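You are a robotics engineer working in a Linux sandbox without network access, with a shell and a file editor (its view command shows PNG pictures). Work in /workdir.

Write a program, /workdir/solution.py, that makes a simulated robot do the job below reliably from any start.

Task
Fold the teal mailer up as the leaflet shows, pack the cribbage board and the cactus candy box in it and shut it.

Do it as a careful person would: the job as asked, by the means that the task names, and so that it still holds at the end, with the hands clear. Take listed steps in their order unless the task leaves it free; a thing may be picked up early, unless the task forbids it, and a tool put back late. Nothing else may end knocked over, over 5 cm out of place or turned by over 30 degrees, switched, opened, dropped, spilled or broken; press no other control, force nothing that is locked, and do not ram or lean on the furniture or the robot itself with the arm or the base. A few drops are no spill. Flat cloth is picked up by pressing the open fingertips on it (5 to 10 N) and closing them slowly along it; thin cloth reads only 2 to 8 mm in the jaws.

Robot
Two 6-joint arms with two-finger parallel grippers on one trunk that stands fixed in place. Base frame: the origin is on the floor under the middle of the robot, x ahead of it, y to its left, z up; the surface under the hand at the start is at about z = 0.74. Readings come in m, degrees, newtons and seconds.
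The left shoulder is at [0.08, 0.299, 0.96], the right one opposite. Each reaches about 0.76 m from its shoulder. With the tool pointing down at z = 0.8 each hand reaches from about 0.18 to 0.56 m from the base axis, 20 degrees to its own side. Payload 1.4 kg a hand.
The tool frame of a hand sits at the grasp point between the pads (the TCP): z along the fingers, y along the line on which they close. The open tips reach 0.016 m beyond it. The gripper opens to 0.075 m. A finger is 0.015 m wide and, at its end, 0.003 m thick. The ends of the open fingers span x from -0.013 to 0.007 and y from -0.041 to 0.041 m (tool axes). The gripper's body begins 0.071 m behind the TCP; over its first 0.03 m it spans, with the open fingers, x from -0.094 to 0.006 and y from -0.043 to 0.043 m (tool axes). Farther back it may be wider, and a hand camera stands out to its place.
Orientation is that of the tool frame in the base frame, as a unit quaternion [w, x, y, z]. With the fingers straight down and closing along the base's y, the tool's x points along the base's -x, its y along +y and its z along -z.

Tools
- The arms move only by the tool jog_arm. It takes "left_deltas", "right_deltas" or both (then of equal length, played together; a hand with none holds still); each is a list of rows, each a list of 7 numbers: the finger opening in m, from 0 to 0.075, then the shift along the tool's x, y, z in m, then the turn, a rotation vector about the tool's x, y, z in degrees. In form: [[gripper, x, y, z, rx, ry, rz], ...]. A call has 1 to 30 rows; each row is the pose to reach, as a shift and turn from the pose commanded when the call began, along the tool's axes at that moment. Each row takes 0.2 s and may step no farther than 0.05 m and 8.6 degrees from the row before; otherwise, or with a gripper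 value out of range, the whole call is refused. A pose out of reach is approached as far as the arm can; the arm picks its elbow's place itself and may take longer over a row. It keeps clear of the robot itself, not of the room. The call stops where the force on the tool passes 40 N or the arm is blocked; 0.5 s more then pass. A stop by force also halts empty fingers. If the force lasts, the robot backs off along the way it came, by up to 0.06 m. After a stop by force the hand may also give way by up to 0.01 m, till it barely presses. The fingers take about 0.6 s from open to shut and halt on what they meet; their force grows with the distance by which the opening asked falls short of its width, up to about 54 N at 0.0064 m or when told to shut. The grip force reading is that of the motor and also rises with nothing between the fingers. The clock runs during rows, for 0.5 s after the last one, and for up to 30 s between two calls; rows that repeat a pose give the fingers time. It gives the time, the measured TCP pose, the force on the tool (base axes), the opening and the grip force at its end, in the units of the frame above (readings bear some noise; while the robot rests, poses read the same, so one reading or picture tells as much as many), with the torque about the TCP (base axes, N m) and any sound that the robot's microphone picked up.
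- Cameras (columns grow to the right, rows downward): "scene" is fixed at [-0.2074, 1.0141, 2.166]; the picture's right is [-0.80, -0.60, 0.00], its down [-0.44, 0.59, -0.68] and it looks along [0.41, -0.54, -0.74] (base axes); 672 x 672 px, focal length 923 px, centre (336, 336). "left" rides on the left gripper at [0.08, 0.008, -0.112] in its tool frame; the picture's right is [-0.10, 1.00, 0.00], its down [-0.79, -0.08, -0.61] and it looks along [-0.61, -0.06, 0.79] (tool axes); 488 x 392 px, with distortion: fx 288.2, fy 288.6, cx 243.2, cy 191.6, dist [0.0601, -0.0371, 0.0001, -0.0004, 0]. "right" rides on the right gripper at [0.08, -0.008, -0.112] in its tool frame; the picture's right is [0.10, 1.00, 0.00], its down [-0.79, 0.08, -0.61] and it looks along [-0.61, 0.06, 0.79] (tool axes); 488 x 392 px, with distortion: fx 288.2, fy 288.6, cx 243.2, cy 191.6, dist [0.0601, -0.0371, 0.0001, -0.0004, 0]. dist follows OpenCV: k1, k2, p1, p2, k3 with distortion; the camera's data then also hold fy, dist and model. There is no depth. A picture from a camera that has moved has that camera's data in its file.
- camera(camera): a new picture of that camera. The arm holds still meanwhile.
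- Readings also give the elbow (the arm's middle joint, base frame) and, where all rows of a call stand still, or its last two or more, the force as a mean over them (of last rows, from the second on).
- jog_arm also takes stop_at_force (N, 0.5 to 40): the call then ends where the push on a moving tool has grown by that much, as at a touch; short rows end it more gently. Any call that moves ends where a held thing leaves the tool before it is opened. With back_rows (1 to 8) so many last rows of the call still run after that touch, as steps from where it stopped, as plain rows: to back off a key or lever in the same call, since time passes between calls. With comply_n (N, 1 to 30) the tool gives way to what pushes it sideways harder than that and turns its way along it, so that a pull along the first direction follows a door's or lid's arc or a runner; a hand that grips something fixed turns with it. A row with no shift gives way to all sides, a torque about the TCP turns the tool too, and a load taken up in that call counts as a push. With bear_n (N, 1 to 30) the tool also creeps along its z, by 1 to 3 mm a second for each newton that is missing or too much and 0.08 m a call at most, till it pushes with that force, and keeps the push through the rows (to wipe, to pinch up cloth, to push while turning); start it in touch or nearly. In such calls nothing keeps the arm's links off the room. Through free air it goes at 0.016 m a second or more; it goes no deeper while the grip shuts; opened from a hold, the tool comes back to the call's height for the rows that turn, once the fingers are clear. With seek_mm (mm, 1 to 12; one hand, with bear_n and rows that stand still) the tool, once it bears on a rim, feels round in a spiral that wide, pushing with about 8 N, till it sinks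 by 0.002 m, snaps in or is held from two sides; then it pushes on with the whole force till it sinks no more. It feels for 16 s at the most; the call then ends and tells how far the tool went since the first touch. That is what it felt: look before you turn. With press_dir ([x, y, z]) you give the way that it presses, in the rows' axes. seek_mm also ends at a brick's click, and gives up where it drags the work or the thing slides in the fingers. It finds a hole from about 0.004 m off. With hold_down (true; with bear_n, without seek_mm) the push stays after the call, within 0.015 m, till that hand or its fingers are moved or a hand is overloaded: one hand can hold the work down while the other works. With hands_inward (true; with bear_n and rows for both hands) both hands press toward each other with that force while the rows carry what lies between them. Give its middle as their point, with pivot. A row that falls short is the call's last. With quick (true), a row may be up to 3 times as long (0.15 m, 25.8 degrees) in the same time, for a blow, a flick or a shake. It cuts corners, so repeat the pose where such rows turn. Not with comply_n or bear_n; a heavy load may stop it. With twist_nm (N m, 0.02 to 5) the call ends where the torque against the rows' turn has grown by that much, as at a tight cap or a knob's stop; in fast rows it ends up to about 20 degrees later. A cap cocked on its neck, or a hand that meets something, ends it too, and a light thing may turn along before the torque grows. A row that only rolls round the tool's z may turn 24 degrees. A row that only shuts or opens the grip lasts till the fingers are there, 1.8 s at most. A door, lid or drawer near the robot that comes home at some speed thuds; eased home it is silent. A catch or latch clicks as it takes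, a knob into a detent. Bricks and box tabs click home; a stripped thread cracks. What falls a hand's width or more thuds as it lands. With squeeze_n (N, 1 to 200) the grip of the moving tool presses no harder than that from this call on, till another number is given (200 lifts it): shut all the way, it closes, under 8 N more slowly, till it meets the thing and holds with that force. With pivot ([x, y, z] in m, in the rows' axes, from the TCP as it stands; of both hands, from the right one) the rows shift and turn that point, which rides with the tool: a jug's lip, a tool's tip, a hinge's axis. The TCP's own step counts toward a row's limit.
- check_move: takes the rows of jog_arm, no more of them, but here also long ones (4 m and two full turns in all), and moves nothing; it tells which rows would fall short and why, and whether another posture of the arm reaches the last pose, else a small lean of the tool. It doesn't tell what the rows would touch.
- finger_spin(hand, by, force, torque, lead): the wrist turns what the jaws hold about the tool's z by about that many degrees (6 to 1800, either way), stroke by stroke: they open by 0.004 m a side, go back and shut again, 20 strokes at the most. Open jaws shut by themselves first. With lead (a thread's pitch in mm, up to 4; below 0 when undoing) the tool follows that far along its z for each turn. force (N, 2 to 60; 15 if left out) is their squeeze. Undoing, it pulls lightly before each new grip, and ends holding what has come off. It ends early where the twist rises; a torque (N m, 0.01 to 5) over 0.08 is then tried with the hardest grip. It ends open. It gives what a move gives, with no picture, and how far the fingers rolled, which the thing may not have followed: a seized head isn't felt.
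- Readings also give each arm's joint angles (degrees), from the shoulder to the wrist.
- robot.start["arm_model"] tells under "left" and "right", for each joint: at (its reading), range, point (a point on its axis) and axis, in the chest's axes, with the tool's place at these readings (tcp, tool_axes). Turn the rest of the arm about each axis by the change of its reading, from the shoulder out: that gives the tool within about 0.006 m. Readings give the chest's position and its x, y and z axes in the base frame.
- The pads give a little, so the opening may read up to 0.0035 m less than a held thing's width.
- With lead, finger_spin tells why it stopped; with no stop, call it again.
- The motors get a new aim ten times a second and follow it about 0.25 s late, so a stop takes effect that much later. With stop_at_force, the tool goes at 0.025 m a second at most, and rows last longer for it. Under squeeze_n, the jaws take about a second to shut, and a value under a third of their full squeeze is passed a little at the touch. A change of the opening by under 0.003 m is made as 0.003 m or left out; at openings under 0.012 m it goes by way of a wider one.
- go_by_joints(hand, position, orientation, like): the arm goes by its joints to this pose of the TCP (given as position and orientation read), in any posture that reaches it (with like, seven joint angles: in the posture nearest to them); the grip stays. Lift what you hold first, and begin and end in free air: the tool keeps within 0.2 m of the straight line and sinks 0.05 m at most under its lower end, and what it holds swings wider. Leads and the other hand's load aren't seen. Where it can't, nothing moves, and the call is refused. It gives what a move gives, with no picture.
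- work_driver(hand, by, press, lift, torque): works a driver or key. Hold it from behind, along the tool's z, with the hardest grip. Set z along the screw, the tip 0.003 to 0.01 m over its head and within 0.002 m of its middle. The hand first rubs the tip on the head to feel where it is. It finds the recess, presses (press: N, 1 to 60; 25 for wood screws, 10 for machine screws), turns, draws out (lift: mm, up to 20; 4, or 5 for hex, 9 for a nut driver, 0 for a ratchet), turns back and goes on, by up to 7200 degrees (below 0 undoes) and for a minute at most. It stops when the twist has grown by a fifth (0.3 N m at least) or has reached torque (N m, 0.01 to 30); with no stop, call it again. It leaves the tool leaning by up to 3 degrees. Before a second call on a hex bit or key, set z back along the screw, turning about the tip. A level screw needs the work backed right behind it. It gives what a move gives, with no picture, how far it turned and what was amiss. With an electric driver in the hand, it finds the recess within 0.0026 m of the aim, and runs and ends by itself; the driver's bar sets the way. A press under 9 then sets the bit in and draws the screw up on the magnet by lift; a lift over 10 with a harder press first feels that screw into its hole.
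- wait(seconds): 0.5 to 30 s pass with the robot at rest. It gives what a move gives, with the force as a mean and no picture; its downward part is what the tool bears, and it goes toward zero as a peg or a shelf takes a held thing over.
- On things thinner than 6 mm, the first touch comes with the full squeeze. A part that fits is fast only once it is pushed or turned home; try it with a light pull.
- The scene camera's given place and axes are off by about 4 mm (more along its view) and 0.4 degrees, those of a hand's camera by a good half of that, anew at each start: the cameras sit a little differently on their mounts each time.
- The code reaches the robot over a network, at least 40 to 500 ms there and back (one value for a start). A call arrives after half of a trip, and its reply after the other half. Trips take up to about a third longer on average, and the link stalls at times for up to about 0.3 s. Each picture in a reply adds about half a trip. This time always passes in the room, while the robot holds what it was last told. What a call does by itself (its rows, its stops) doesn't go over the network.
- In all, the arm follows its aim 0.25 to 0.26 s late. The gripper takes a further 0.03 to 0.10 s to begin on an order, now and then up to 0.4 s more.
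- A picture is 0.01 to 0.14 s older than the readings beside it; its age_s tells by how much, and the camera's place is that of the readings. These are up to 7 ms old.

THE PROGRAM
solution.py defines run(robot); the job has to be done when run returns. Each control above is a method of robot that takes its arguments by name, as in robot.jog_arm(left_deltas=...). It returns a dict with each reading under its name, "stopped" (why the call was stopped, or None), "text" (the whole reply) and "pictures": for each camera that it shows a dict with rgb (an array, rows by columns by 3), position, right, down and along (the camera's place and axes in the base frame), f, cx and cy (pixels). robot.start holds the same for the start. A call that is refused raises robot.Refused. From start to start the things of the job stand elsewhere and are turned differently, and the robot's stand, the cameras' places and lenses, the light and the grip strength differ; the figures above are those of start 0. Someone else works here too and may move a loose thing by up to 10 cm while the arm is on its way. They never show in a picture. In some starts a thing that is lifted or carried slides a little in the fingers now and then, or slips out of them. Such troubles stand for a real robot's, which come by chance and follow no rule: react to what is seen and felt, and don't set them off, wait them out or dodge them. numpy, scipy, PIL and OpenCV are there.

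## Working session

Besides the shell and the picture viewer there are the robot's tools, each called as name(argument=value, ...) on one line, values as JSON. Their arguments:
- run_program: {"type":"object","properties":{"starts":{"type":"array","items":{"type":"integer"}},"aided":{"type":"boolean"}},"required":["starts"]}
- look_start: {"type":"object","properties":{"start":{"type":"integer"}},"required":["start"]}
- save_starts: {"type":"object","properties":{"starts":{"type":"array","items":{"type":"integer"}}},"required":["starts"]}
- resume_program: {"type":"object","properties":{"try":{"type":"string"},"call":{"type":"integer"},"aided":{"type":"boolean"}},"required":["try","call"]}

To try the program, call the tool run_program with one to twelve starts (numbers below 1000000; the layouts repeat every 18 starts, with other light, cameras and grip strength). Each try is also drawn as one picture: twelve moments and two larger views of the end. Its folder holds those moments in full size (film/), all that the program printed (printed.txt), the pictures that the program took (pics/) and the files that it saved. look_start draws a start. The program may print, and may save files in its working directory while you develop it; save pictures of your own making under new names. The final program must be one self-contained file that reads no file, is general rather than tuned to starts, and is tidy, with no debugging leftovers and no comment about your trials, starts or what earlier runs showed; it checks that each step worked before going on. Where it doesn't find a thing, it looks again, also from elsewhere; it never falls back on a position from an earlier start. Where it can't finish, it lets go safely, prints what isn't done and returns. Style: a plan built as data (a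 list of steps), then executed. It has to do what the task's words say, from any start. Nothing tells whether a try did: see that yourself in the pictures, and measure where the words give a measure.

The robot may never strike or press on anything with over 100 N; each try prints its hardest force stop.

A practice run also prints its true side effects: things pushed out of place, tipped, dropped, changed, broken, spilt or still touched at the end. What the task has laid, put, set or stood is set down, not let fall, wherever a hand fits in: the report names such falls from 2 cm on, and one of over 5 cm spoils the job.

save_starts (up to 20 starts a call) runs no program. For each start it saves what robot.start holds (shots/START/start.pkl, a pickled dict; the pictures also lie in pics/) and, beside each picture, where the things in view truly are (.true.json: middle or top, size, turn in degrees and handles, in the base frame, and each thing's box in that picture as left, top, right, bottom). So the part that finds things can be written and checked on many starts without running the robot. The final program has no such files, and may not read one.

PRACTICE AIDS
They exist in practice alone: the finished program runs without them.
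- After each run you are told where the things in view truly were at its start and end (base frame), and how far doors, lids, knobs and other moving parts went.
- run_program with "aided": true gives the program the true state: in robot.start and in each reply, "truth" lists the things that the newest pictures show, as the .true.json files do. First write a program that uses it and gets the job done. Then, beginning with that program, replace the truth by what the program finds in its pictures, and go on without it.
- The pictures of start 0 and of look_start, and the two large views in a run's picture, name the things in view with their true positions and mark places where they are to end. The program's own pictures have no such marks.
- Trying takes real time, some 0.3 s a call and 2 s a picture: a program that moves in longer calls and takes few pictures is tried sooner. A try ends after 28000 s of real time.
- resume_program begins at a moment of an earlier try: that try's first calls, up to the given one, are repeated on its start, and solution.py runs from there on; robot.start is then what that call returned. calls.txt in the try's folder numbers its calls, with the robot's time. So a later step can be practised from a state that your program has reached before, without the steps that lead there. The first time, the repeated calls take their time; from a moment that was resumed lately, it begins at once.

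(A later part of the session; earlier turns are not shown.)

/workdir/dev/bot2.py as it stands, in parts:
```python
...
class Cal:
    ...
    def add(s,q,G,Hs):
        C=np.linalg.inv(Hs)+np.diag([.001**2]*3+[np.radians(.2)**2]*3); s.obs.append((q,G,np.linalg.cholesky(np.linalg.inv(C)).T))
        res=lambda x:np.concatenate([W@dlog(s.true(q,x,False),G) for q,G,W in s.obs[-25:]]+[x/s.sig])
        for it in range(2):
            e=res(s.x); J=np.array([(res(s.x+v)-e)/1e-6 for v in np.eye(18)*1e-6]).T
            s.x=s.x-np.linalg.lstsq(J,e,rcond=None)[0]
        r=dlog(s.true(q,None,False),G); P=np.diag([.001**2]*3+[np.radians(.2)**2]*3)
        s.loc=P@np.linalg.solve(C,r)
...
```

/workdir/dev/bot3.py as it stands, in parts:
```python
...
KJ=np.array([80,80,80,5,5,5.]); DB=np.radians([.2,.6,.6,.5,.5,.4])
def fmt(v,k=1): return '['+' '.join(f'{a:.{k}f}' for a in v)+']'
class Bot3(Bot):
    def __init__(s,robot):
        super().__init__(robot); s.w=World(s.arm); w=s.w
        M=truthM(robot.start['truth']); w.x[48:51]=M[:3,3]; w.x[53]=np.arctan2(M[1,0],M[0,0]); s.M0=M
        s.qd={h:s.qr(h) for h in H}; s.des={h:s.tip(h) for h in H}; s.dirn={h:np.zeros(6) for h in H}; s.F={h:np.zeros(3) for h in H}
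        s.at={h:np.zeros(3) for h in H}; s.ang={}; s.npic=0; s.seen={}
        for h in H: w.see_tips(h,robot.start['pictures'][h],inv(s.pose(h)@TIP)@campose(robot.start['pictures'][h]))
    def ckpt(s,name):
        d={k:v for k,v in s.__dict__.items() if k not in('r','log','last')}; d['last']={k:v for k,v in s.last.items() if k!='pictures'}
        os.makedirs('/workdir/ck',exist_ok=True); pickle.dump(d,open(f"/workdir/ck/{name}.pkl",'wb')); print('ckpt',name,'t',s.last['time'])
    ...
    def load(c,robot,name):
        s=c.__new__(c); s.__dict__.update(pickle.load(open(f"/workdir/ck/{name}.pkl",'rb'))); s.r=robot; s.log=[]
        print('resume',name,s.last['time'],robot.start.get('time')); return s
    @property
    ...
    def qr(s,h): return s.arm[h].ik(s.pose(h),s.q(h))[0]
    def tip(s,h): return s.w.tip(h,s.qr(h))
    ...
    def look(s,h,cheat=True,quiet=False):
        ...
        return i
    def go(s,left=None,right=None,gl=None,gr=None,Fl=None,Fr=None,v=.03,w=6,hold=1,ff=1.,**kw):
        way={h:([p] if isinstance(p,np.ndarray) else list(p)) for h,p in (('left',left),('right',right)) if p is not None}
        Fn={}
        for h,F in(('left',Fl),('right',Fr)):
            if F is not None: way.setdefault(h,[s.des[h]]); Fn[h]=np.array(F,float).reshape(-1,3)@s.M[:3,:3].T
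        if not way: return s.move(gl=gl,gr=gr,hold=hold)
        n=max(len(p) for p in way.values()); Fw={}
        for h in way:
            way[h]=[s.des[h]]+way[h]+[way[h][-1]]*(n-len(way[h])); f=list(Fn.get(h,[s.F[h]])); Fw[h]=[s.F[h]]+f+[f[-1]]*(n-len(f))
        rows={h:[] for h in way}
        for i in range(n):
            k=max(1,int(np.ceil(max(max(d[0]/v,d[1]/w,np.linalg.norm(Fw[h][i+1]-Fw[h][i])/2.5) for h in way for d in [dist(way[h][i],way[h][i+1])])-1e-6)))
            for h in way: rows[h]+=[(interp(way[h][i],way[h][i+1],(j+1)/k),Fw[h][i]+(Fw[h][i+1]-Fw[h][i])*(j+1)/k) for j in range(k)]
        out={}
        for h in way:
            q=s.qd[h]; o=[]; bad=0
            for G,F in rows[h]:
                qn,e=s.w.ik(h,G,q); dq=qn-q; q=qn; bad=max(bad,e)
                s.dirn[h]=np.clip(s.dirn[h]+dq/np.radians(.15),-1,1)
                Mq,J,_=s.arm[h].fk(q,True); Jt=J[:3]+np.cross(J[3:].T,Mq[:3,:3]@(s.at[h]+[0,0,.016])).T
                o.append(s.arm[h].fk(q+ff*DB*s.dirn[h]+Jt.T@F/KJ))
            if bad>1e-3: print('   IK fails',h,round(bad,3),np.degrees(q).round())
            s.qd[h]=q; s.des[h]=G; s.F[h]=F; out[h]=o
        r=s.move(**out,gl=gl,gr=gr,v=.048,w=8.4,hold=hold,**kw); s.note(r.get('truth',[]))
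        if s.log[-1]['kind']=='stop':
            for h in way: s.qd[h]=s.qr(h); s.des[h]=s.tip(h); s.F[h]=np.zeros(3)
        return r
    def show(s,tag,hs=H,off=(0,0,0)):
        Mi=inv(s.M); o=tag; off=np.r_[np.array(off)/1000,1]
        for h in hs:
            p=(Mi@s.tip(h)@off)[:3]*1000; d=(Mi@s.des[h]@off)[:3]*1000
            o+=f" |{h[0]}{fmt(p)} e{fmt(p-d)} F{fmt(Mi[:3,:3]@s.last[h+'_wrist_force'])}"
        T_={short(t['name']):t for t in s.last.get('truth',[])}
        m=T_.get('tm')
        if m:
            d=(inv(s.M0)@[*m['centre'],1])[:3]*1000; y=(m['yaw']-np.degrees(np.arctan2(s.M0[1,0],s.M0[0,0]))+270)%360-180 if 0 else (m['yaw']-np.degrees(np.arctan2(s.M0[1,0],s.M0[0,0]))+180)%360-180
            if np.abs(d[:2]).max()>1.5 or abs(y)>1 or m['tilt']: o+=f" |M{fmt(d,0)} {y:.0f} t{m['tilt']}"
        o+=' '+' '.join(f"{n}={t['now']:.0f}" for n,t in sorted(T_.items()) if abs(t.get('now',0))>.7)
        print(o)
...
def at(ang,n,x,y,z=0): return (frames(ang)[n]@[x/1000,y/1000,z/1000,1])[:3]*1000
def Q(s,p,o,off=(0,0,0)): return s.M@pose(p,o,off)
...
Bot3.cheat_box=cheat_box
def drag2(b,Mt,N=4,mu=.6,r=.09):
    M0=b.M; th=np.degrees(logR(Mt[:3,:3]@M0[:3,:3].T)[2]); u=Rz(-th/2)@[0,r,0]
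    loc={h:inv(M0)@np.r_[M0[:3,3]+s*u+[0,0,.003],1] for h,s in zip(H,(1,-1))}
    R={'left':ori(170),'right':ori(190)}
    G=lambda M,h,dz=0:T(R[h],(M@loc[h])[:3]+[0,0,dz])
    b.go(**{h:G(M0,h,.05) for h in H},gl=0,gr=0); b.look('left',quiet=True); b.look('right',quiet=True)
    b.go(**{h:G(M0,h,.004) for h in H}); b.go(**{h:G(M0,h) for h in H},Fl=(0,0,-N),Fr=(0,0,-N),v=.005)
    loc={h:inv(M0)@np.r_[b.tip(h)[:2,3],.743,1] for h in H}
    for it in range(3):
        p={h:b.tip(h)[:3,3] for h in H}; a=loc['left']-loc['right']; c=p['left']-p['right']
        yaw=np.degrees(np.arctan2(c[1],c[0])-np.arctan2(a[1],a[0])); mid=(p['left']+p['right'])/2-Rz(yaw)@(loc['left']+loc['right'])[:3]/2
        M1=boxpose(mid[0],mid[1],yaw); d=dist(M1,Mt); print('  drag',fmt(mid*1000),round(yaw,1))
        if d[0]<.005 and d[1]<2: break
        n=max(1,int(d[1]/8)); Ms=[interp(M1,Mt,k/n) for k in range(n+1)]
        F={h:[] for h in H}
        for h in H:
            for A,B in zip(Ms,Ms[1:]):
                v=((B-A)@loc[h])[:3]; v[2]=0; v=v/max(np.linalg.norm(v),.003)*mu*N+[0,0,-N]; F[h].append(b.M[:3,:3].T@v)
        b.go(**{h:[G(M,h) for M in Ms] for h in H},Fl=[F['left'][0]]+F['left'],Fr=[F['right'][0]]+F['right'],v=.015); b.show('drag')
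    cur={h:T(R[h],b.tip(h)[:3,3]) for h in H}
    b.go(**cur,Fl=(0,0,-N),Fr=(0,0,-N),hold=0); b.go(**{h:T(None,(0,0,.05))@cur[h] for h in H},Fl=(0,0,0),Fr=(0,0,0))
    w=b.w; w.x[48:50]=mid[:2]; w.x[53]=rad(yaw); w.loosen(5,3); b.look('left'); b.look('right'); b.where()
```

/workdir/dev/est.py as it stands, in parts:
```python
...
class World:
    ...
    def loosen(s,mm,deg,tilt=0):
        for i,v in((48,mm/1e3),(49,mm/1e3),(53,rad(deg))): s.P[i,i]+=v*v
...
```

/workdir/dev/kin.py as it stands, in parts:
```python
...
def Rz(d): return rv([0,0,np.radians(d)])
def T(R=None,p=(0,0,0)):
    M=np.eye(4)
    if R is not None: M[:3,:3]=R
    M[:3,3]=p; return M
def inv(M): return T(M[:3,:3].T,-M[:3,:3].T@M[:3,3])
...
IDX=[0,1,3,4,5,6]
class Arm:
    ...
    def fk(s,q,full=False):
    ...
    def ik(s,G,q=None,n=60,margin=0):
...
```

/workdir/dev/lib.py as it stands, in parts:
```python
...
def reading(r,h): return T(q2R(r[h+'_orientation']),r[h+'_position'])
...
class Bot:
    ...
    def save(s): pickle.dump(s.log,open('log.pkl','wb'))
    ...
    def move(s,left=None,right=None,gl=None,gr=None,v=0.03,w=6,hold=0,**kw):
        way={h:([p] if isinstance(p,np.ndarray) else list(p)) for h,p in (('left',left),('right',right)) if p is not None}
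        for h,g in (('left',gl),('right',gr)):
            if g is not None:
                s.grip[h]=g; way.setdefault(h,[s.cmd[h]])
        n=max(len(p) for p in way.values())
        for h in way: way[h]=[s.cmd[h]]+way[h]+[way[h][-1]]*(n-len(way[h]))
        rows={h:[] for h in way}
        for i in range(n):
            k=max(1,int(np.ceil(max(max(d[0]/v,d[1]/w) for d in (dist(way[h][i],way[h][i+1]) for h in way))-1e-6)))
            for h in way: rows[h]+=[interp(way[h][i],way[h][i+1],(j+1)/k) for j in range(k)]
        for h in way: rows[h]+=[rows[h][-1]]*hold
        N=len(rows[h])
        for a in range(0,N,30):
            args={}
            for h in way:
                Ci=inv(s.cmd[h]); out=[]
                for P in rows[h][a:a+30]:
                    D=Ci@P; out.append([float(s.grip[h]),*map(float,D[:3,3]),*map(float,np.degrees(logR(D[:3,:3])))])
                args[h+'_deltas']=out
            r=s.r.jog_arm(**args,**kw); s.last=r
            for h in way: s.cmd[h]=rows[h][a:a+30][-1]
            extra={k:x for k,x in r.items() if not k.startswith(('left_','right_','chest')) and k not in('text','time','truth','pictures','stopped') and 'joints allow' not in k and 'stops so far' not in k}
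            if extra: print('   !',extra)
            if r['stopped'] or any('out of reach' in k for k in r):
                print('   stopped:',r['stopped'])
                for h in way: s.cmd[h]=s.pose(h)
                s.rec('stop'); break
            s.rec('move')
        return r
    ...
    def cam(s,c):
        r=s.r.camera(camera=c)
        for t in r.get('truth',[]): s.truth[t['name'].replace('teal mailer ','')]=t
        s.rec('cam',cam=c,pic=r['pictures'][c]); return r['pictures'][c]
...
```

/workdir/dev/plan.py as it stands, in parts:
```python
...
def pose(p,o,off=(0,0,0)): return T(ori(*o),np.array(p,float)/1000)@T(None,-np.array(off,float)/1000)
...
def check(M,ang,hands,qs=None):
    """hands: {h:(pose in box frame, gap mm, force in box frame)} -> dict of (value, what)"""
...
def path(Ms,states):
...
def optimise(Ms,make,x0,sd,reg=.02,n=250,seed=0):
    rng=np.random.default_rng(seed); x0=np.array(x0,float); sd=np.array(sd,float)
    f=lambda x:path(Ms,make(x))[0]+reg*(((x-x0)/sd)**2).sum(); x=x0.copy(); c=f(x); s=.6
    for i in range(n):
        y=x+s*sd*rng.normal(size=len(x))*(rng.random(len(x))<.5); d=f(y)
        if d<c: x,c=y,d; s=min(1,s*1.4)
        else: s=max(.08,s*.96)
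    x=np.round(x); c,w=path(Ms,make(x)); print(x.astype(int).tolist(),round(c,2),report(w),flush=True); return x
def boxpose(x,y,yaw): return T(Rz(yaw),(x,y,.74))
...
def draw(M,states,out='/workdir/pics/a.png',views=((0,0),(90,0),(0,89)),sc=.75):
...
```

View /workdir/runs/017_start11/film.png

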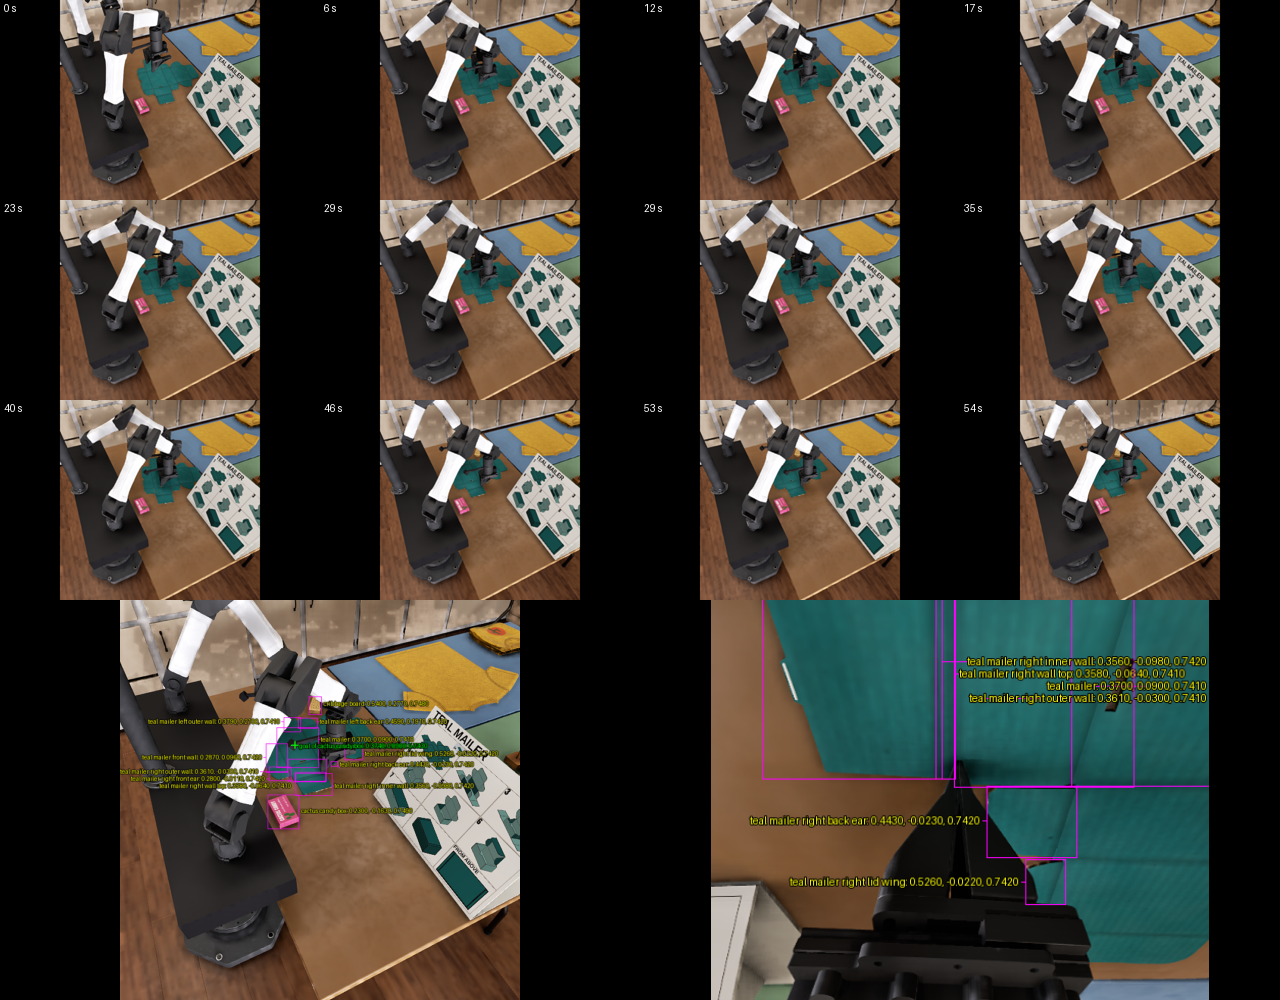

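```bash
cd /workdir; cat > /tmp/f.py <<'EOF'
import sys,time; sys.path.insert(0,'/workdir/dev')
from plan import *
M=boxpose(.408,.015,-99); o=(270,0,0)
hands=dict(left=(pose((-60,0,20),o),0,(0,0,0)),right=(pose((75,0,20),o),0,(0,0,0)))
qs={}; print(check(M,{},hands,qs)); 
for h in H:
    Mq,J,p=ARM[h].fk(qs[h],True); print(h,np.degrees(qs[h]).round()); print(((inv(M)@np.c_[p,np.ones(6)].T).T[:,:3]*1000).round()); print((M[:3,:3].T@J[3:]).T.round(2))
draw(M,[({},hands)],sc=.6)
EOF
python3 /tmp/f.py; ls runs/017_start11/film | head -20
```

```text
{'lcard': (np.float64(60.40254632841718), 'f+1/base'), 'lpen': (np.float64(0.0), ''), 'ljoint': (np.float64(35.319155708613266), 'J4'), 'lshelf': (np.float64(179.49706172456848), ''), 'larm': (np.float64(159.27030711401093), 'bw'), 'rcard': (np.float64(60.40254632841718), 'f+1/base'), 'rpen': (np.float64(0.0), ''), 'rjoint': (np.float64(38.724784749147496), 'J4'), 'rshelf': (np.float64(155.87367617396995), ''), 'rarm': (np.float64(159.3248381769641), 'bw'), 'hands': (np.float64(-19.00665997077263), 'aa')}
left [30. 53. 74. 53. 90. 21.]
[[-227. -388.  179.]
 [-220. -370.  220.]
 [-143. -172.  377.]
 [ -60.   44.  276.]
 [ -46.   81.  202.]
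 [ -60.   44.  167.]]
[[ 0.    0.   -1.  ]
 [-0.93  0.36  0.  ]
 [-0.93  0.36  0.  ]
 [-0.93  0.36  0.  ]
 [ 0.36  0.93  0.  ]
 [ 0.   -0.    1.  ]]
right [32. 50. 81. 49. 90. 41.]
[[ 366. -294.  179.]
 [ 353. -279.  220.]
 [ 221. -127.  391.]
 [  75.   44.  276.]
 [  49.   74.  202.]
 [  75.   44.  167.]]
[[ 0.    0.    1.  ]
 [-0.76 -0.65  0.  ]
 [-0.76 -0.65 -0.  ]
 [-0.76 -0.65 -0.  ]
 [ 0.65 -0.76  0.  ]
 [ 0.    0.   -1.  ]]
00_0s.png
01_6s.png
02_12s.png
03_17s.png
04_23s.png
05_29s.png
06_29s.png
07_35s.png
08_40s.png
09_46s.png
10_53s.png
11_54s.png
```

```bash
cd /workdir; python3 - <<'EOF'
s=open('dev/bot3.py').read()
s=s.replace("def drag2(b,Mt,N=4,mu=.6,r=.09):","def drag2(b,Mt,N=6,mu=.6,r=.135):")
s=s.replace("u=Rz(-th/2)@[0,r,0]","u=M0[:3,:3]@[-r,0,0]")
s=s.replace("for it in range(3):\n        p={h:b.tip","for it in range(2):\n        p={h:b.tip")
s=s.replace("if d[0]<.005 and d[1]<2: break","if it: break")
s=s.replace("w.loosen(5,3); b.look","w.loosen(15,8); b.look")
s=s.replace("""        r=s.move(**out,gl=gl,gr=gr,v=.048""","""        if s.__dict__.get('chk',1):
            import plan
            g=dict(left=gl,right=gr); Mi=inv(s.M)
            c=plan.check(s.M,s.ang,{h:(Mi@s.des[h],1000*(s.grip[h] if g[h] is None else g[h]),Mi[:3,:3]@s.F[h]) for h in H},{h:s.qd[h] for h in H})
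            wn=' '.join(f'{n}={v:.0f}({t})' for n,(v,t) in c.items() if n[1:] in('joint','shelf','arm','ands') and v<(5 if n[1:]=='joint' else 10))
            if wn: print('   warn',wn)
        r=s.move(**out,gl=gl,gr=gr,v=.048""")
open('dev/bot3.py','w').write(s)
s=open('dev/lib.py').read()
s=s.replace("if extra: print('   !',extra)","if extra: print('   !',str(extra)[:230])")
s=s.replace("                print('   stopped:',r['stopped'])\n","")
open('dev/lib.py','w').write(s)
EOF
cat > solution.py <<'EOF'
import sys; sys.path.insert(0,'/workdir/dev')
from bot3 import *
def run(robot):
    b=Bot3(robot); Q=b.Q
    b.go(left=Q((-110,-40,130),(270,0,0)),right=Q((110,-40,130),(270,0,0))); b.look('left'); b.look('right')
    drag2(b,boxpose(.35,.04,-65))
    b.ckpt('a'); 
    oR=(37,46,-22); oL=(327,-17,5); oL2=(340,-20,18)
    b.go(left=Q((-120,150,70),oL),right=Q((90,-45,80),(0,30,-10)))
    b.go(left=Q((-95,220,25),oL),right=Q((34,-35,25),oR)); b.look('left'); b.look('right')
    b.go(left=Q((-95,218,8),oL),right=Q((34,-35,9),oR)); b.look('left'); b.look('right'); b.show('near')
    b.ckpt('b'); b.save()
EOF
```

```text
(no output)
```

run_program(starts=[11], aided=true)

```text
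start 11: the program ran to its end; ended at 26 s after 20 calls; force stops 0; side effects: none; picture: runs/018_start11/film.png
truly, at the start (base frame, m): teal mailer middle [0.408, 0.015, 0.741], turned -99.0 degrees; cribbage board middle [0.529, 0.264, 0.748], turned 51.0 degrees; teal mailer inside top [0.412, 0.014, 0.743], turned -99.0 degrees; cactus candy box middle [0.23, -0.163, 0.749], turned 91.0 degrees; teal mailer right front ear middle [0.31, -0.079, 0.741], turned to -0.0 degrees (shut 90.0, open 0.0); teal mailer right outer wall middle [0.389, -0.104, 0.741], turned to -0.0 degrees (shut 90.0, open 0.0); teal mailer right wall top middle [0.383, -0.138, 0.741], turned to -0.0 degrees (shut 90.0, open 0.0); teal mailer right inner wall middle [0.378, -0.172, 0.741], turned to -0.0 degrees (shut 90.0, open 0.0); teal mailer front wall middle [0.326, 0.028, 0.741], turned to 0.0 degrees (shut 90.0, open 0.0); teal mailer right back ear middle [0.471, -0.104, 0.741], turned to 0.0 degrees (shut 90.0, open 0.0); teal mailer back wall middle [0.49, 0.001, 0.741], turned to -0.0 degrees (shut 90.0, open 0.0); teal mailer left front ear middle [0.344, 0.134, 0.741], turned to -0.0 degrees (shut 90.0, open 0.0); teal mailer right lid wing middle [0.554, -0.11, 0.741], turned to 0.0 degrees (shut 90.0, open 0.0); teal mailer left outer wall middle [0.427, 0.133, 0.741], turned to -0.0 degrees (shut 90.0, open 0.0); teal mailer lid middle [0.57, -0.011, 0.741], turned to -0.0 degrees (shut 90.0, open 0.0); teal mailer left back ear middle [0.505, 0.108, 0.741], turned to 0.0 degrees (shut 90.0, open 0.0)
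truly, at the end (base frame, m): teal mailer middle [0.371, 0.057, 0.742], turned -66.0 degrees; cribbage board middle [0.511, 0.287, 0.748], turned 23.0 degrees; teal mailer inside top [0.374, 0.059, 0.743], turned -66.0 degrees; cactus candy box middle [0.23, -0.163, 0.749], turned 91.0 degrees; teal mailer left lid wing middle [0.479, 0.216, 0.742], turned to 0.1 degrees (shut 90.0, open 0.0); teal mailer front wall middle [0.296, 0.023, 0.742], turned to 0.1 degrees (shut 90.0, open 0.0); teal mailer right front ear middle [0.341, -0.074, 0.742], turned to 0.1 degrees (shut 90.0, open 0.0); teal mailer right outer wall middle [0.42, -0.052, 0.741], turned to -0.0 degrees (shut 90.0, open 0.0); teal mailer tuck flap middle [0.591, 0.157, 0.741], turned to 0.0 degrees (shut 90.0, open 0.0); teal mailer lid middle [0.521, 0.125, 0.741], turned to -0.0 degrees (shut 90.0, open 0.0); teal mailer right wall top middle [0.435, -0.084, 0.742], turned to 0.5 degrees (shut 90.0, open 0.0); teal mailer back wall middle [0.447, 0.092, 0.741], turned to 0.0 degrees (shut 90.0, open 0.0); teal mailer left back ear middle [0.401, 0.189, 0.742], turned to 0.1 degrees (shut 90.0, open 0.0); teal mailer right back ear middle [0.489, -0.007, 0.742], turned to 0.1 degrees (shut 90.0, open 0.0); teal mailer right inner wall middle [0.449, -0.115, 0.742], turned to -0.0 degrees (shut 90.0, open 0.0); teal mailer left front ear middle [0.252, 0.122, 0.742], turned to 0.1 degrees (shut 90.0, open 0.0)
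truly, parts that move: teal mailer right front ear turns from 90 (shut) to 0 (open) degrees: -0 at the start, -0 to 0.1 on the way, 0.1 at the end; teal mailer right outer wall turns from 90 (shut) to 0 (open) degrees: -0 at the start, -0 to -0 on the way, -0 at the end; teal mailer right wall top turns from 90 (shut) to 0 (open) degrees: -0 at the start, -0 to 0.5 on the way, 0.5 at the end; teal mailer right inner wall turns from 90 (shut) to 0 (open) degrees: -0 at the start, -0 to -0 on the way, -0 at the end; teal mailer front wall turns from 90 (shut) to 0 (open) degrees: 0 at the start, 0 to 0.1 on the way, 0.1 at the end; teal mailer right back ear turns from 90 (shut) to 0 (open) degrees: 0 at the start, 0 to 0.1 on the way, 0.1 at the end; teal mailer back wall turns from 90 (shut) to 0 (open) degrees: -0 at the start, -0 to -0 on the way, 0 at the end; teal mailer left front ear turns from 90 (shut) to 0 (open) degrees: -0 at the start, -0 to 0.1 on the way, 0.1 at the end
  look1 l 339/397 chi3 [7.4 -0.3 1.0] 
  look2 r 315/395 chi1 [0.1 0.8 -0.0] 
  drag [409.8 14.2 740.0] -99.3
drag |l[-131.7 -160.7 4.6] e[-2.3 -23.0 1.8] F[-1.1 3.0 3.7] |r[60.4 34.5 4.0] e[-34.7 23.5 1.1] F[1.6 -0.4 3.7] |M[-36 -43 1] 33 t0 
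  drag [353.3 58.3 741.5] -53.1
  look5 l 310/510 chi5 [-4.7 -46.5 0.3] 
  look6 r 160/242 chi6 [-0.3 -1.1 -1.9] 
  box est [370.9 58.2 739.8] -65.5 true [0.371, 0.057, 0.742] -66.0
ckpt a t 15.6
  look7 l 92/99 chi1 [-3.5 -0.3 0.9] 
  look8 r 196/259 chi2 [3.8 -2.4 -2.6] 
  look9 l 86/92 chi24 [-1.3 1.5 0.1] 
  look10 r 122/177 chi7 [1.3 0.4 -0.3] 
near |l[-95.5 217.1 9.9] e[0.8 -2.4 1.8] F[0.5 0.4 0.5] |r[36.9 -34.4 8.6] e[1.7 0.2 -0.2] F[0.1 -0.6 0.7] |M[-36 -43 2] 33 t0 
ckpt b t 25.1
```

```bash
cd /workdir; cat > solution.py <<'EOF'
import sys; sys.path.insert(0,'/workdir/dev')
from bot3 import *
def run(robot):
    b=Bot3.load(robot,'b'); Q=b.Q; A=np.array
    oR=(37,46,-22); oL=A((327,-17,5)); oL2=A((340,-20,18))
    b.go(right=Q((34,-35,3),oR),Fr=(0,0,-18),v=.01)
    b.go(left=Q((-98,213,1.5),oL),Fl=(0,0,-1),v=.005); b.show('down')
    u=A((.3,-.95,0)); off=A((-2.5,7,0))
    b.go(left=Q(A((-95,202,1.5))+off,oL),Fl=u*2,v=.005); b.show('touch')
    b.go(Fl=u*4.5); b.show('push')
    for a,N in((3,4.5),(8,4.5),(15,4.5),(25,4),(40,3.2),(55,2.5),(70,2.2),(85,2),(100,2),(108,2)):
        e=min(1,a/19); ang=dict(bw=a,l=11*e,llw=4*e); t=a/108
        p=at(ang,'llw',-95,202,1.5)+off-[0,0,np.clip(a-50,0,40)/4]
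        Ft=2*e; th=rad(a+6*e); f=np.clip((Ft-N*np.sin(th))/max(np.cos(th),.3),-1,3) if a<80 else -.5
        b.go(left=Q(p,oL*(1-t)+oL2*t),Fl=u*N*[1-t,1,1]+[0,0,f],v=.015); b.show(f'a{a}')
    b.go(left=Q(p+[0,70,5],oL2),Fl=(0,0,0),v=.02); b.show('back'); b.look('left'); b.look('right'); b.cam('scene')
    b.ckpt('c'); b.save()
EOF
```

```text
(no output)
```

resume_program(try="018_start11", call=20, aided=true)

```text
start 11: the program ran to its end; ended at 48 s after 18 calls; force stops 0; side effects: prize box is still touched; picture: runs/019_start11/film.png
truly, at the start (base frame, m): teal mailer middle [0.408, 0.015, 0.741], turned -99.0 degrees; cribbage board middle [0.529, 0.264, 0.748], turned 51.0 degrees; teal mailer inside top [0.412, 0.014, 0.743], turned -99.0 degrees; cactus candy box middle [0.23, -0.163, 0.749], turned 91.0 degrees; teal mailer right front ear middle [0.31, -0.079, 0.741], turned to -0.0 degrees (shut 90.0, open 0.0); teal mailer right outer wall middle [0.389, -0.104, 0.741], turned to -0.0 degrees (shut 90.0, open 0.0); teal mailer right wall top middle [0.383, -0.138, 0.741], turned to -0.0 degrees (shut 90.0, open 0.0); teal mailer right inner wall middle [0.378, -0.172, 0.741], turned to -0.0 degrees (shut 90.0, open 0.0); teal mailer front wall middle [0.326, 0.028, 0.741], turned to 0.0 degrees (shut 90.0, open 0.0); teal mailer right back ear middle [0.471, -0.104, 0.741], turned to 0.0 degrees (shut 90.0, open 0.0); teal mailer back wall middle [0.49, 0.001, 0.741], turned to -0.0 degrees (shut 90.0, open 0.0); teal mailer left front ear middle [0.344, 0.134, 0.741], turned to -0.0 degrees (shut 90.0, open 0.0); teal mailer right lid wing middle [0.554, -0.11, 0.741], turned to 0.0 degrees (shut 90.0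, open 0.0); teal mailer left outer wall middle [0.427, 0.133, 0.741], turned to -0.0 degrees (shut 90.0, open 0.0); teal mailer lid middle [0.57, -0.011, 0.741], turned to -0.0 degrees (shut 90.0, open 0.0); teal mailer left back ear middle [0.505, 0.108, 0.741], turned to 0.0 degrees (shut 90.0, open 0.0)
truly, at the end (base frame, m): teal mailer middle [0.37, 0.057, 0.741], turned -66.0 degrees; cribbage board middle [0.509, 0.287, 0.748], turned 23.0 degrees; teal mailer inside top [0.374, 0.059, 0.743], turned -66.0 degrees; cactus candy box middle [0.23, -0.163, 0.749], turned 91.0 degrees; teal mailer front wall middle [0.295, 0.023, 0.742], turned to 0.1 degrees (shut 90.0, open 0.0); teal mailer right front ear middle [0.341, -0.075, 0.742], turned to 0.1 degrees (shut 90.0, open 0.0); teal mailer right outer wall middle [0.42, -0.052, 0.742], turned to 0.1 degrees (shut 90.0, open 0.0); teal mailer right wall top middle [0.435, -0.084, 0.742], turned to 0.5 degrees (shut 90.0, open 0.0); teal mailer back wall middle [0.446, 0.091, 0.742], turned to 0.1 degrees (shut 90.0, open 0.0); teal mailer right back ear middle [0.489, -0.007, 0.742], turned to 0.1 degrees (shut 90.0, open 0.0); teal mailer right inner wall middle [0.449, -0.115, 0.742], turned to -0.0 degrees (shut 90.0, open 0.0); teal mailer left back ear middle [0.4, 0.189, 0.742], turned to 0.1 degrees (shut 90.0, open 0.0); teal mailer left front ear middle [0.252, 0.121, 0.742], turned to 0.1 degrees (shut 90.0, open 0.0); teal mailer left outer wall middle [0.321, 0.166, 0.742], turned to 0.0 degrees (shut 90.0, open 0.0); teal mailer left wall top middle [0.306, 0.198, 0.742], turned to 0.5 degrees (shut 90.0, open 0.0); teal mailer left lid wing middle [0.478, 0.216, 0.742], turned to -0.0 degrees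 (shut 90.0, open 0.0)
truly, parts that move: teal mailer right front ear turns from 90 (shut) to 0 (open) degrees: -0 at the start, -0 to 0.1 on the way, 0.1 at the end; teal mailer right outer wall turns from 90 (shut) to 0 (open) degrees: -0 at the start, -0 to 0.1 on the way, 0.1 at the end; teal mailer right wall top turns from 90 (shut) to 0 (open) degrees: -0 at the start, -0 to 0.5 on the way, 0.5 at the end; teal mailer right inner wall turns from 90 (shut) to 0 (open) degrees: -0 at the start, -0 to -0 on the way, -0 at the end; teal mailer front wall turns from 90 (shut) to 0 (open) degrees: 0 at the start, 0 to 0.1 on the way, 0.1 at the end; teal mailer right back ear turns from 90 (shut) to 0 (open) degrees: 0 at the start, 0 to 0.1 on the way, 0.1 at the end; teal mailer back wall turns from 90 (shut) to 0 (open) degrees: -0 at the start, -0 to 0.1 on the way, 0.1 at the end; teal mailer left front ear turns from 90 (shut) to 0 (open) degrees: -0 at the start, -0 to 0.1 on the way, 0.1 at the end
resume b 25.1 25.5
   ! {'stopped in row 9 (right hand)': 'the arm was blocked; the commanded pose is now the measured one'}
down |l[-98.9 213.9 4.2] e[-0.9 0.9 2.7] F[-0.3 2.1 0.6] |r[37.0 -33.3 5.6] e[0.1 0.4 -0.0] F[-0.2 -2.3 2.1] |M[-37 -43 1] 33 t0 
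touch |l[-98.1 192.0 7.2] e[-0.6 -17.0 5.7] F[0.8 2.0 -0.2] |r[37.1 -33.2 5.7] e[0.1 0.5 0.1] F[0.5 -0.8 2.9] |M[-36 -44 1] 33 t0 
push |l[-93.8 160.8 13.8] e[3.7 -48.2 12.3] F[-0.2 1.6 -0.9] |r[37.1 -33.2 5.7] e[0.1 0.5 0.1] F[-0.1 -0.6 2.8] |M[-36 -44 1] 33 t0 
a3 |l[-93.5 156.6 22.3] e[4.0 -52.0 10.1] F[0.5 -0.2 -0.2] |r[37.1 -33.3 5.7] e[0.2 0.5 0.1] F[-0.2 -0.2 2.7] |M[-36 -44 1] 33 t0 
a8 |l[-93.1 156.9 43.7] e[4.4 -49.3 13.8] F[-0.1 0.5 -0.8] |r[37.1 -33.3 5.7] e[0.2 0.5 0.1] F[0.4 -0.5 1.9] |M[-36 -44 1] 33 t0 
a15 |l[-95.0 145.9 65.5] e[2.5 -53.2 11.7] F[0.1 1.4 0.1] |r[37.1 -33.3 5.7] e[0.2 0.5 0.1] F[0.6 -0.4 2.8] |M[-36 -44 1] 33 t0 
a25 |l[-96.5 139.9 90.4] e[1.0 -45.8 9.9] F[0.4 1.3 -2.0] |r[37.1 -33.3 5.7] e[0.2 0.5 0.1] F[-0.4 -0.8 3.4] |M[-36 -44 1] 33 t0 
a40 |l[-100.0 125.8 118.9] e[-2.5 -35.0 8.1] F[0.0 1.3 -0.5] |r[37.0 -33.1 5.8] e[0.1 0.6 0.2] F[0.4 -0.5 1.6] |M[-36 -44 1] 33 t0 
a55 |l[-102.1 101.9 137.9] e[-4.7 -27.2 5.6] F[0.1 0.2 -1.4] |r[37.0 -33.1 5.8] e[0.1 0.6 0.2] F[-0.4 -1.3 2.8] |M[-36 -44 1] 33 t0 
a70 |l[-104.3 71.8 147.4] e[-6.8 -20.7 5.1] F[0.1 1.4 -0.7] |r[37.0 -33.1 5.8] e[0.1 0.6 0.2] F[-0.6 -0.3 2.7] |M[-36 -44 1] 33 t0 
a85 |l[-103.1 35.9 147.7] e[-5.7 -17.8 5.3] F[0.3 1.5 -0.2] |r[37.1 -33.1 5.8] e[0.1 0.6 0.1] F[-0.4 -1.4 3.0] |M[-36 -44 1] 33 t0 
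a100 |l[-104.4 -3.9 139.2] e[-6.9 -18.9 4.4] F[0.3 1.0 0.2] |r[37.1 -33.1 5.8] e[0.2 0.7 0.1] F[-0.0 -0.1 2.1] |M[-36 -44 1] 33 t0 
a108 |l[-104.3 -23.0 132.7] e[-6.8 -18.5 5.3] F[-0.0 0.4 0.1] |r[37.1 -33.1 5.8] e[0.2 0.7 0.1] F[-0.7 -0.3 2.3] |M[-36 -44 1] 33 t0 
back |l[-97.4 64.7 137.3] e[0.0 -0.9 5.0] F[-0.5 -1.0 -1.4] |r[37.1 -33.0 5.8] e[0.2 0.8 0.1] F[0.5 -0.2 2.9] |M[-36 -44 1] 33 t0 
  look11 l 236/254 chi12 [3.6 2.8 1.3] 
  look12 r 132/202 chi18 [-1.6 0.3 0.7] 
ckpt c t 46.9
```

```bash
cd /workdir; cat > /tmp/g.py <<'EOF'
import sys; sys.path.insert(0,'/workdir/dev')
from lib import *
st=pickle.load(open('/workdir/shots/0/start.pkl','rb')); A={h:Arm(st,h) for h in H}
for run,h,lo,hi in(('019_start11','left',3,16),('006_start14','left',0,14),('006_start14','right',0,14)):
    L=[l for l in pickle.load(open(f'runs/{run}/log.pkl','rb')) if l['kind']=='move']; prev=None; print(run,h)
    for l in L[lo:hi]:
        r=l['r']; q0=np.radians(np.array(r[h+'_joint angles'])[IDX]); q=A[h].ik(reading(r,h),q0)[0]; qc=A[h].ik(l['cmd'][h],q)[0]
        if prev is not None and np.abs(qc-prev).max()>1e-3: print(np.degrees(q).round(0),np.degrees(qc-prev).round(1),np.degrees(qc-q).round(2))
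        prev=qc
EOF
python3 /tmp/g.py
```

```text
019_start11 left
[-2. 56. 72. 64. 67. 76.] [-0.  -2.  -0.4  2.9 -0.5  0.5] [ 0.02  0.95 -1.54  1.29 -0.34  0.3 ]
[-2. 53. 73. 68. 67. 77.] [ 0.2 -3.3  1.8  3.3 -0.3  0.8] [ 0.16  0.77 -1.02  1.15  0.06  0.44]
[-2. 49. 75. 70. 67. 78.] [ 0.2 -4.5  2.   2.1  0.2  1.5] [ 0.21  0.66 -0.91  1.38  0.18  0.84]
[-1. 43. 79. 72. 67. 80.] [ 0.6 -6.4  4.6  1.1  0.4  2.6] [ 0.5   0.33 -0.16  0.57  0.52  1.02]
[-0. 36. 86. 71. 67. 84.] [ 1.1 -7.   7.  -0.6 -0.4  3.1] [ 0.51  0.28 -0.23  0.55  0.13  0.91]
[ 1. 29. 95. 68. 66. 87.] [ 1.7 -6.7  8.9 -3.1 -0.8  3.5] [ 0.74  0.61 -0.35  0.07 -0.16  1.01]
[  4.  23. 104.  65.  65.  91.] [ 2.3 -6.1  9.7 -3.6 -1.   4. ] [ 0.37  0.6   0.14 -0.14 -0.36  0.61]
[  7.  18. 114.  61.  64.  96.] [ 2.7 -5.1  9.7 -4.5 -1.4  4.4] [ 0.33  0.56 -0.02 -0.29 -0.16  0.65]
[  8.  15. 119.  57.  63.  99.] [ 1.6 -2.   5.  -3.  -0.8  2.5] [ 0.08  1.05 -0.12 -0.1  -0.41  0.32]
[  2.  27. 100.  63.  64.  92.] [ -6.7  13.  -20.3   6.6   2.3  -6.6] [-0.2   1.98 -1.45  1.05  0.66 -0.04]
006_start14 left
[ 25.  64.  42.  74.  82. -97.] [ 48.   56.4 -59.5   4.8  -8.7 -74.4] [ 0.23  0.57  1.08 -0.43 -0.27 -0.11]
[26. 24. 93. 48. 76. -4.] [  1.4 -41.9  49.8 -27.6  -4.6  92.4] [ 0.2  -1.29 -0.66 -1.24  0.59 -0.87]
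[ 15.  40.  72.  52.  87. -19.] [-11.3  18.3 -21.5   5.5  10.7 -14.9] [-0.19  0.73 -0.96 -0.06  0.29 -0.98]
[ 15.  41.  71.  53.  87. -19.] [-0.1  1.  -1.7  0.7 -0.  -0.1] [-0.31  0.79 -1.18  0.11  0.26 -1.09]
[ 15.  42.  69.  53.  87. -19.] [-0.1  1.  -1.7  0.7 -0.  -0.1] [-0.24  0.72 -1.   -0.01  0.17 -1.01]
[ 15.  42.  69.  53.  87. -19.] [ 0.1 -1.   1.7 -0.7  0.   0.1] [-0.13 -0.18  0.48 -0.59  0.2  -0.9 ]
[ 15.  42.  71.  53.  87. -19.] [ 0.1 -1.   1.7 -0.7  0.   0.1] [-0.08 -1.13  0.56 -1.11  0.29 -0.75]
[ 15.  42.  72.  53.  87. -19.] [ 0.1 -1.   1.6 -0.7  0.   0.1] [ 0.06 -1.39  0.93 -1.34  0.32 -0.62]
[ 15.  41.  72.  52.  87. -19.] [-0.  -0.2 -0.7  0.8 -0.  -0. ] [ 0.09 -1.09 -0.08 -0.28  0.33 -0.7 ]
[ 15.  41.  72.  53.  87. -19.] [-0.  -0.1 -0.7  0.8  0.  -0. ] [ 0.03 -1.19 -0.61 -0.24  0.3  -0.67]
[ 15.  41.  72.  53.  87. -19.] [ 0.   0.1  0.7 -0.8 -0.   0. ] [ 0.04 -1.05  0.03 -0.9   0.32 -0.63]
[ 15.  41.  72.  52.  87. -19.] [ 0.   0.2  0.7 -0.8 -0.  -0. ] [ 0.05 -0.83  0.59 -1.1   0.32 -0.75]
[ 15.  41.  73.  51.  87. -19.] [-0.   0.2  0.6 -0.8 -0.  -0. ] [ 0.07 -0.6   0.25 -0.99  0.34 -0.61]
006_start14 right
```

```bash
cd /workdir; sed -n 19,24p runs/019_start11/calls.txt | cut -c1-900; cat > /tmp/h.py <<'EOF'
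import sys; sys.path.insert(0,'/workdir/dev')
from bot3 import *
class R:
    start={'time':0}
    def jog_arm(s,**k):
        for r in k['right_deltas']: print(np.round(r[1:],3))
        raise SystemExit
b=Bot3.load(R(),'b'); b.go(right=b.Q((34,-35,3),(37,46,-22)),Fr=(0,0,-18),v=.01)
EOF
python3 /tmp/h.py
```

```text
19 25.2 s camera
20 25.5 s camera
21 28.5 s jog_arm
22 29.8 s jog_arm
23 30.9 s jog_arm
24 31.9 s jog_arm
resume b 25.1 0
[ 0.001  0.026  0.    -4.206  0.884  3.899]
[ 0.     0.051 -0.001 -8.489  1.804  7.677]
[ -0.001   0.077  -0.004 -12.85    2.757  11.33 ]
[ -0.004   0.102  -0.009 -17.287   3.739  14.854]
[ -0.008   0.126  -0.016 -21.797   4.746  18.245]
[ -0.014   0.15   -0.024 -26.38    5.774  21.499]
[ -0.02    0.172  -0.034 -31.034   6.818  24.611]
[ -0.027   0.193  -0.046 -35.758   7.873  27.577]
[ -0.027   0.193  -0.046 -35.758   7.873  27.577]
```

```bash
cd /workdir; cat > /tmp/e.py <<'EOF'
import sys,time; sys.path.insert(0,'/workdir/dev')
from plan import *
def B1(x):
    out=[]
    for k,a in enumerate((0,25,55)):
        e=min(1,a/20); ang=dict(bw=a,l=11*e); t=a/108
        p=at(ang,'llw',-95,202,1.5)+[-2,7,0]
        F=np.array([1.3,-4.3,2*e*(a<40)])*(1 if a<40 else .6)
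        out.append((ang,dict(left=(pose(p,x[0:3]),0,F),right=(pose((x[6],x[7],3),x[3:6]),0,(0,0,-15)))))
    return out
def B2(x):
    out=[]
    for k,a in enumerate((55,80,108)):
        ang=dict(bw=a,l=11); t=(a-55)/53
        p=at(ang,'llw',-95,202,1.5)+[-2,7,-10*t]
        o=np.array(x[0:3])*(1-t)+np.array(x[3:6])*t
        out.append((ang,dict(left=(pose(p,o),0,(0,-2.3,0)),right=(pose((x[9],x[10],3),x[6:9]),0,(0,0,-25)))))
    return out
def F1(x):
    out=[]
    for k,a in enumerate((0,25,60,90,110)):
        ang=dict(bw=90,fw=a); t=a/110
        p=at(ang,'fw',x[11],-114.6,1.5)+[0,-7,-6*t]
        o=np.array(x[0:3])*(1-t)+np.array(x[3:6])*t
        out.append((ang,dict(left=(pose(p,o),0,(0,7 if a<50 else 5,0)),right=(pose((x[9],x[10],3),x[6:9]),0,(0,0,-20)))))
    return out
Ms=[boxpose(.37,.057,-66)]
x=optimise(Ms,B1,[327,-17,5,200,0,0,20,15],[25,20,6,30,6,6,25,10],n=150)
x=optimise(Ms,B2,[327,-17,5,330,-17,10,270,0,-10,185,25],[25,20,10,25,20,20,30,5,5,15,10],n=150)
x=optimise(Ms,F1,[330,-25,-3,330,-25,-15,200,0,0,30,0,-40],[25,15,5,25,15,20,30,6,6,25,10,20],n=200)
EOF
python3 /tmp/e.py
```

```text
[335, -20, 4, 187, -1, -3, 14, 15] 0.0 lcard=18(f+0/table@0) rjoint=17(J6@0) rarm=20(tf@2)
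[325, -15, 5, 332, -11, 7, 272, -1, -9, 191, 24] 0.0 lcard=12(f+0/llw@2) ljoint=17(J6@2) rcard=13(rail/rlw@1)
[327, -17, 3, 262, 7, -14, 179, 6, -4, 97, 0, -124] 3.62 lcard=14(f+2/llw@4) ljoint=2(J6@0) lshelf=1(@1) larm=15(tf@4) rcard=8(f-2/rfe@4) rarm=10(rlw@0)
```

```bash
cd /workdir; cat > /tmp/e.py <<'EOF'
import sys,time; sys.path.insert(0,'/workdir/dev')
from plan import *
def F1(x):
    out=[]
    for k,a in enumerate((0,25,60,90,110)):
        ang=dict(fw=a); t=a/110
        p=at(ang,'fw',x[11],-114.6,1.5)+[0,-7,-6*t]
        o=np.array(x[0:3])*(1-t)+np.array(x[3:6])*t
        out.append((ang,dict(left=(pose(p,o),0,(0,7 if a<50 else 5,0)),right=(pose((x[9],x[10],3),x[6:9]),0,(0,0,-20)))))
    return out
for M in(boxpose(.37,.057,-66),boxpose(.39,.02,-90)):
  for x0 in([320,-20,-3,320,-20,-15,200,8,0,40,0,-40],[140,-20,-3,140,-20,-15,200,8,0,40,0,-40]):
    x=optimise([M],F1,x0,[25,15,4,25,15,20,30,6,6,20,8,20],n=170)
EOF
python3 /tmp/e.py
```

```text
[303, -10, 5, 273, -13, -24, 260, 4, 3, 71, 8, -11] 0.0 lcard=12(f+0/fw@1) ljoint=15(J6@0) lshelf=24(@2) hands=22(aa@4)
[159, -22, -2, 134, -21, -23, 185, 10, 7, 35, 1, -45] 0.0 lshelf=29(@1) rcard=18(f-2/fw@4) hands=22(hh@4)
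[318, -19, -3, 337, 0, -18, 274, 15, 2, 45, 6, -39] 0.01 lcard=11(f-0/fw@4) ljoint=12(J6@4) lshelf=38(@0) hands=28(hh@4)
[140, -23, -1, 138, -35, -17, 211, 16, 8, 47, -2, -38] 0.0 lcard=13(f+0/fw@4) lshelf=32(@1) rcard=14(f-0/base@0) hands=23(hh@4)
```

```bash
cd /workdir; sed -n 10,14p runs/018_start11/calls.txt; python3 - <<'EOF'
s=open('dev/bot3.py').read()
s=s.replace("o.append(s.arm[h].fk(q+ff*DB*s.dirn[h]+Jt.T@F/KJ))","o.append(s.arm[h].fk(q+s.bias[h]+ff*DB*s.dirn[h]+Jt.T@F/KJ))")
s=s.replace("""s.des[h]=s.tip(h); s.F[h]=np.zeros(3)
        return r""","""s.des[h]=s.tip(h); s.F[h]=np.zeros(3)
        else:
            for h in way:
                if not s.F[h].any() and free: s.bias[h]=np.clip(s.bias[h]+s.qd[h]-s.qr(h),-rad(3),rad(3))
        return r""")
s=s.replace("hold=1,ff=1.,**kw","hold=1,ff=1.,free=True,**kw")
s=s.replace("s.r=robot; s.log=[]\n","s.r=robot; s.log=[]; s.__dict__.setdefault('bias',{h:np.zeros(6) for h in H})\n")
s=s.replace("s.ang={}; s.npic=0;","s.ang={}; s.bias={h:np.zeros(6) for h in H}; s.npic=0;")
s=s.replace("""            if np.abs(d[:2]).max()>1.5 or abs(y)>1 or m['tilt']: o+=f" |M{fmt(d,0)} {y:.0f} t{m['tilt']}\"""","""            if np.abs(d[:2]).max()>1.9 or abs(y)>1.2 or m['tilt']: o+=f" |M{fmt(d,0)} {y:.0f} t{m['tilt']}\"""")
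s=s.replace("print('resume',name,s.last['time'],robot.start.get('time')); return s","s.M0=s.M; print('resume',name,s.last['time'],robot.start.get('time')); return s")
open('dev/bot3.py','w').write(s)
EOF
cat > solution.py <<'EOF'
import sys; sys.path.insert(0,'/workdir/dev')
from bot3 import *
def run(robot):
    b=Bot3.load(robot,'a'); Q=b.Q; A=np.array
    oR=(235,13,4); oL=A((318,-19,-3)); oL2=A((325,-15,-18)); x=-39
    b.go(left=Q((-100,-110,50),oL),right=Q((70,3,50),oR))
    b.go(left=Q((x,-127,20),oL),right=Q((42,3,20),oR)); b.look('left'); b.look('right')
    b.go(left=Q((x,-127,7),oL),right=Q((42,3,9),oR)); b.look('left'); b.look('right'); b.show('near')
    b.go(right=Q((42,3,4),oR),Fr=(0,0,-20),left=Q((x,-126,1.5),oL),Fl=(0,0,-3),v=.005); b.show('down')
    off=A((0,-6.5,0)); p=A((x,-114.6,1.5))+off
    b.go(left=Q(p,oL),Fl=(0,3,-2),v=.005); b.show('touch')
    b.go(Fl=(0,7,-1)); b.show('push')
    for a,N in((4,7),(10,7),(18,7),(28,7),(40,6.5),(55,5.5),(70,5),(85,4.8),(100,4.8),(110,4.8)):
        e=min(1,a/19); ang=dict(fw=a); t=a/110
        p=at(ang,'fw',x,-114.6,1.5)+off-[0,0,np.clip(a-50,0,40)/8]
        Ft=4.8*e; th=rad(a); f=np.clip((Ft-N*np.sin(th))/max(np.cos(th),.3),-1,5) if a<80 else -.5
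        b.go(left=Q(p,oL*(1-t)+oL2*t),Fl=(0,N,f),v=.01); b.show(f'a{a}')
    b.go(left=Q(p+[0,-45,0],oL2),Fl=(0,0,0),v=.02); b.show('back'); b.look('left'); b.look('right')
    b.ckpt('c'); b.save()
EOF
```

```text
10 14.1 s jog_arm
11 15.6 s jog_arm
12 15.7 s camera
13 16.0 s camera
14 20.9 s jog_arm
```

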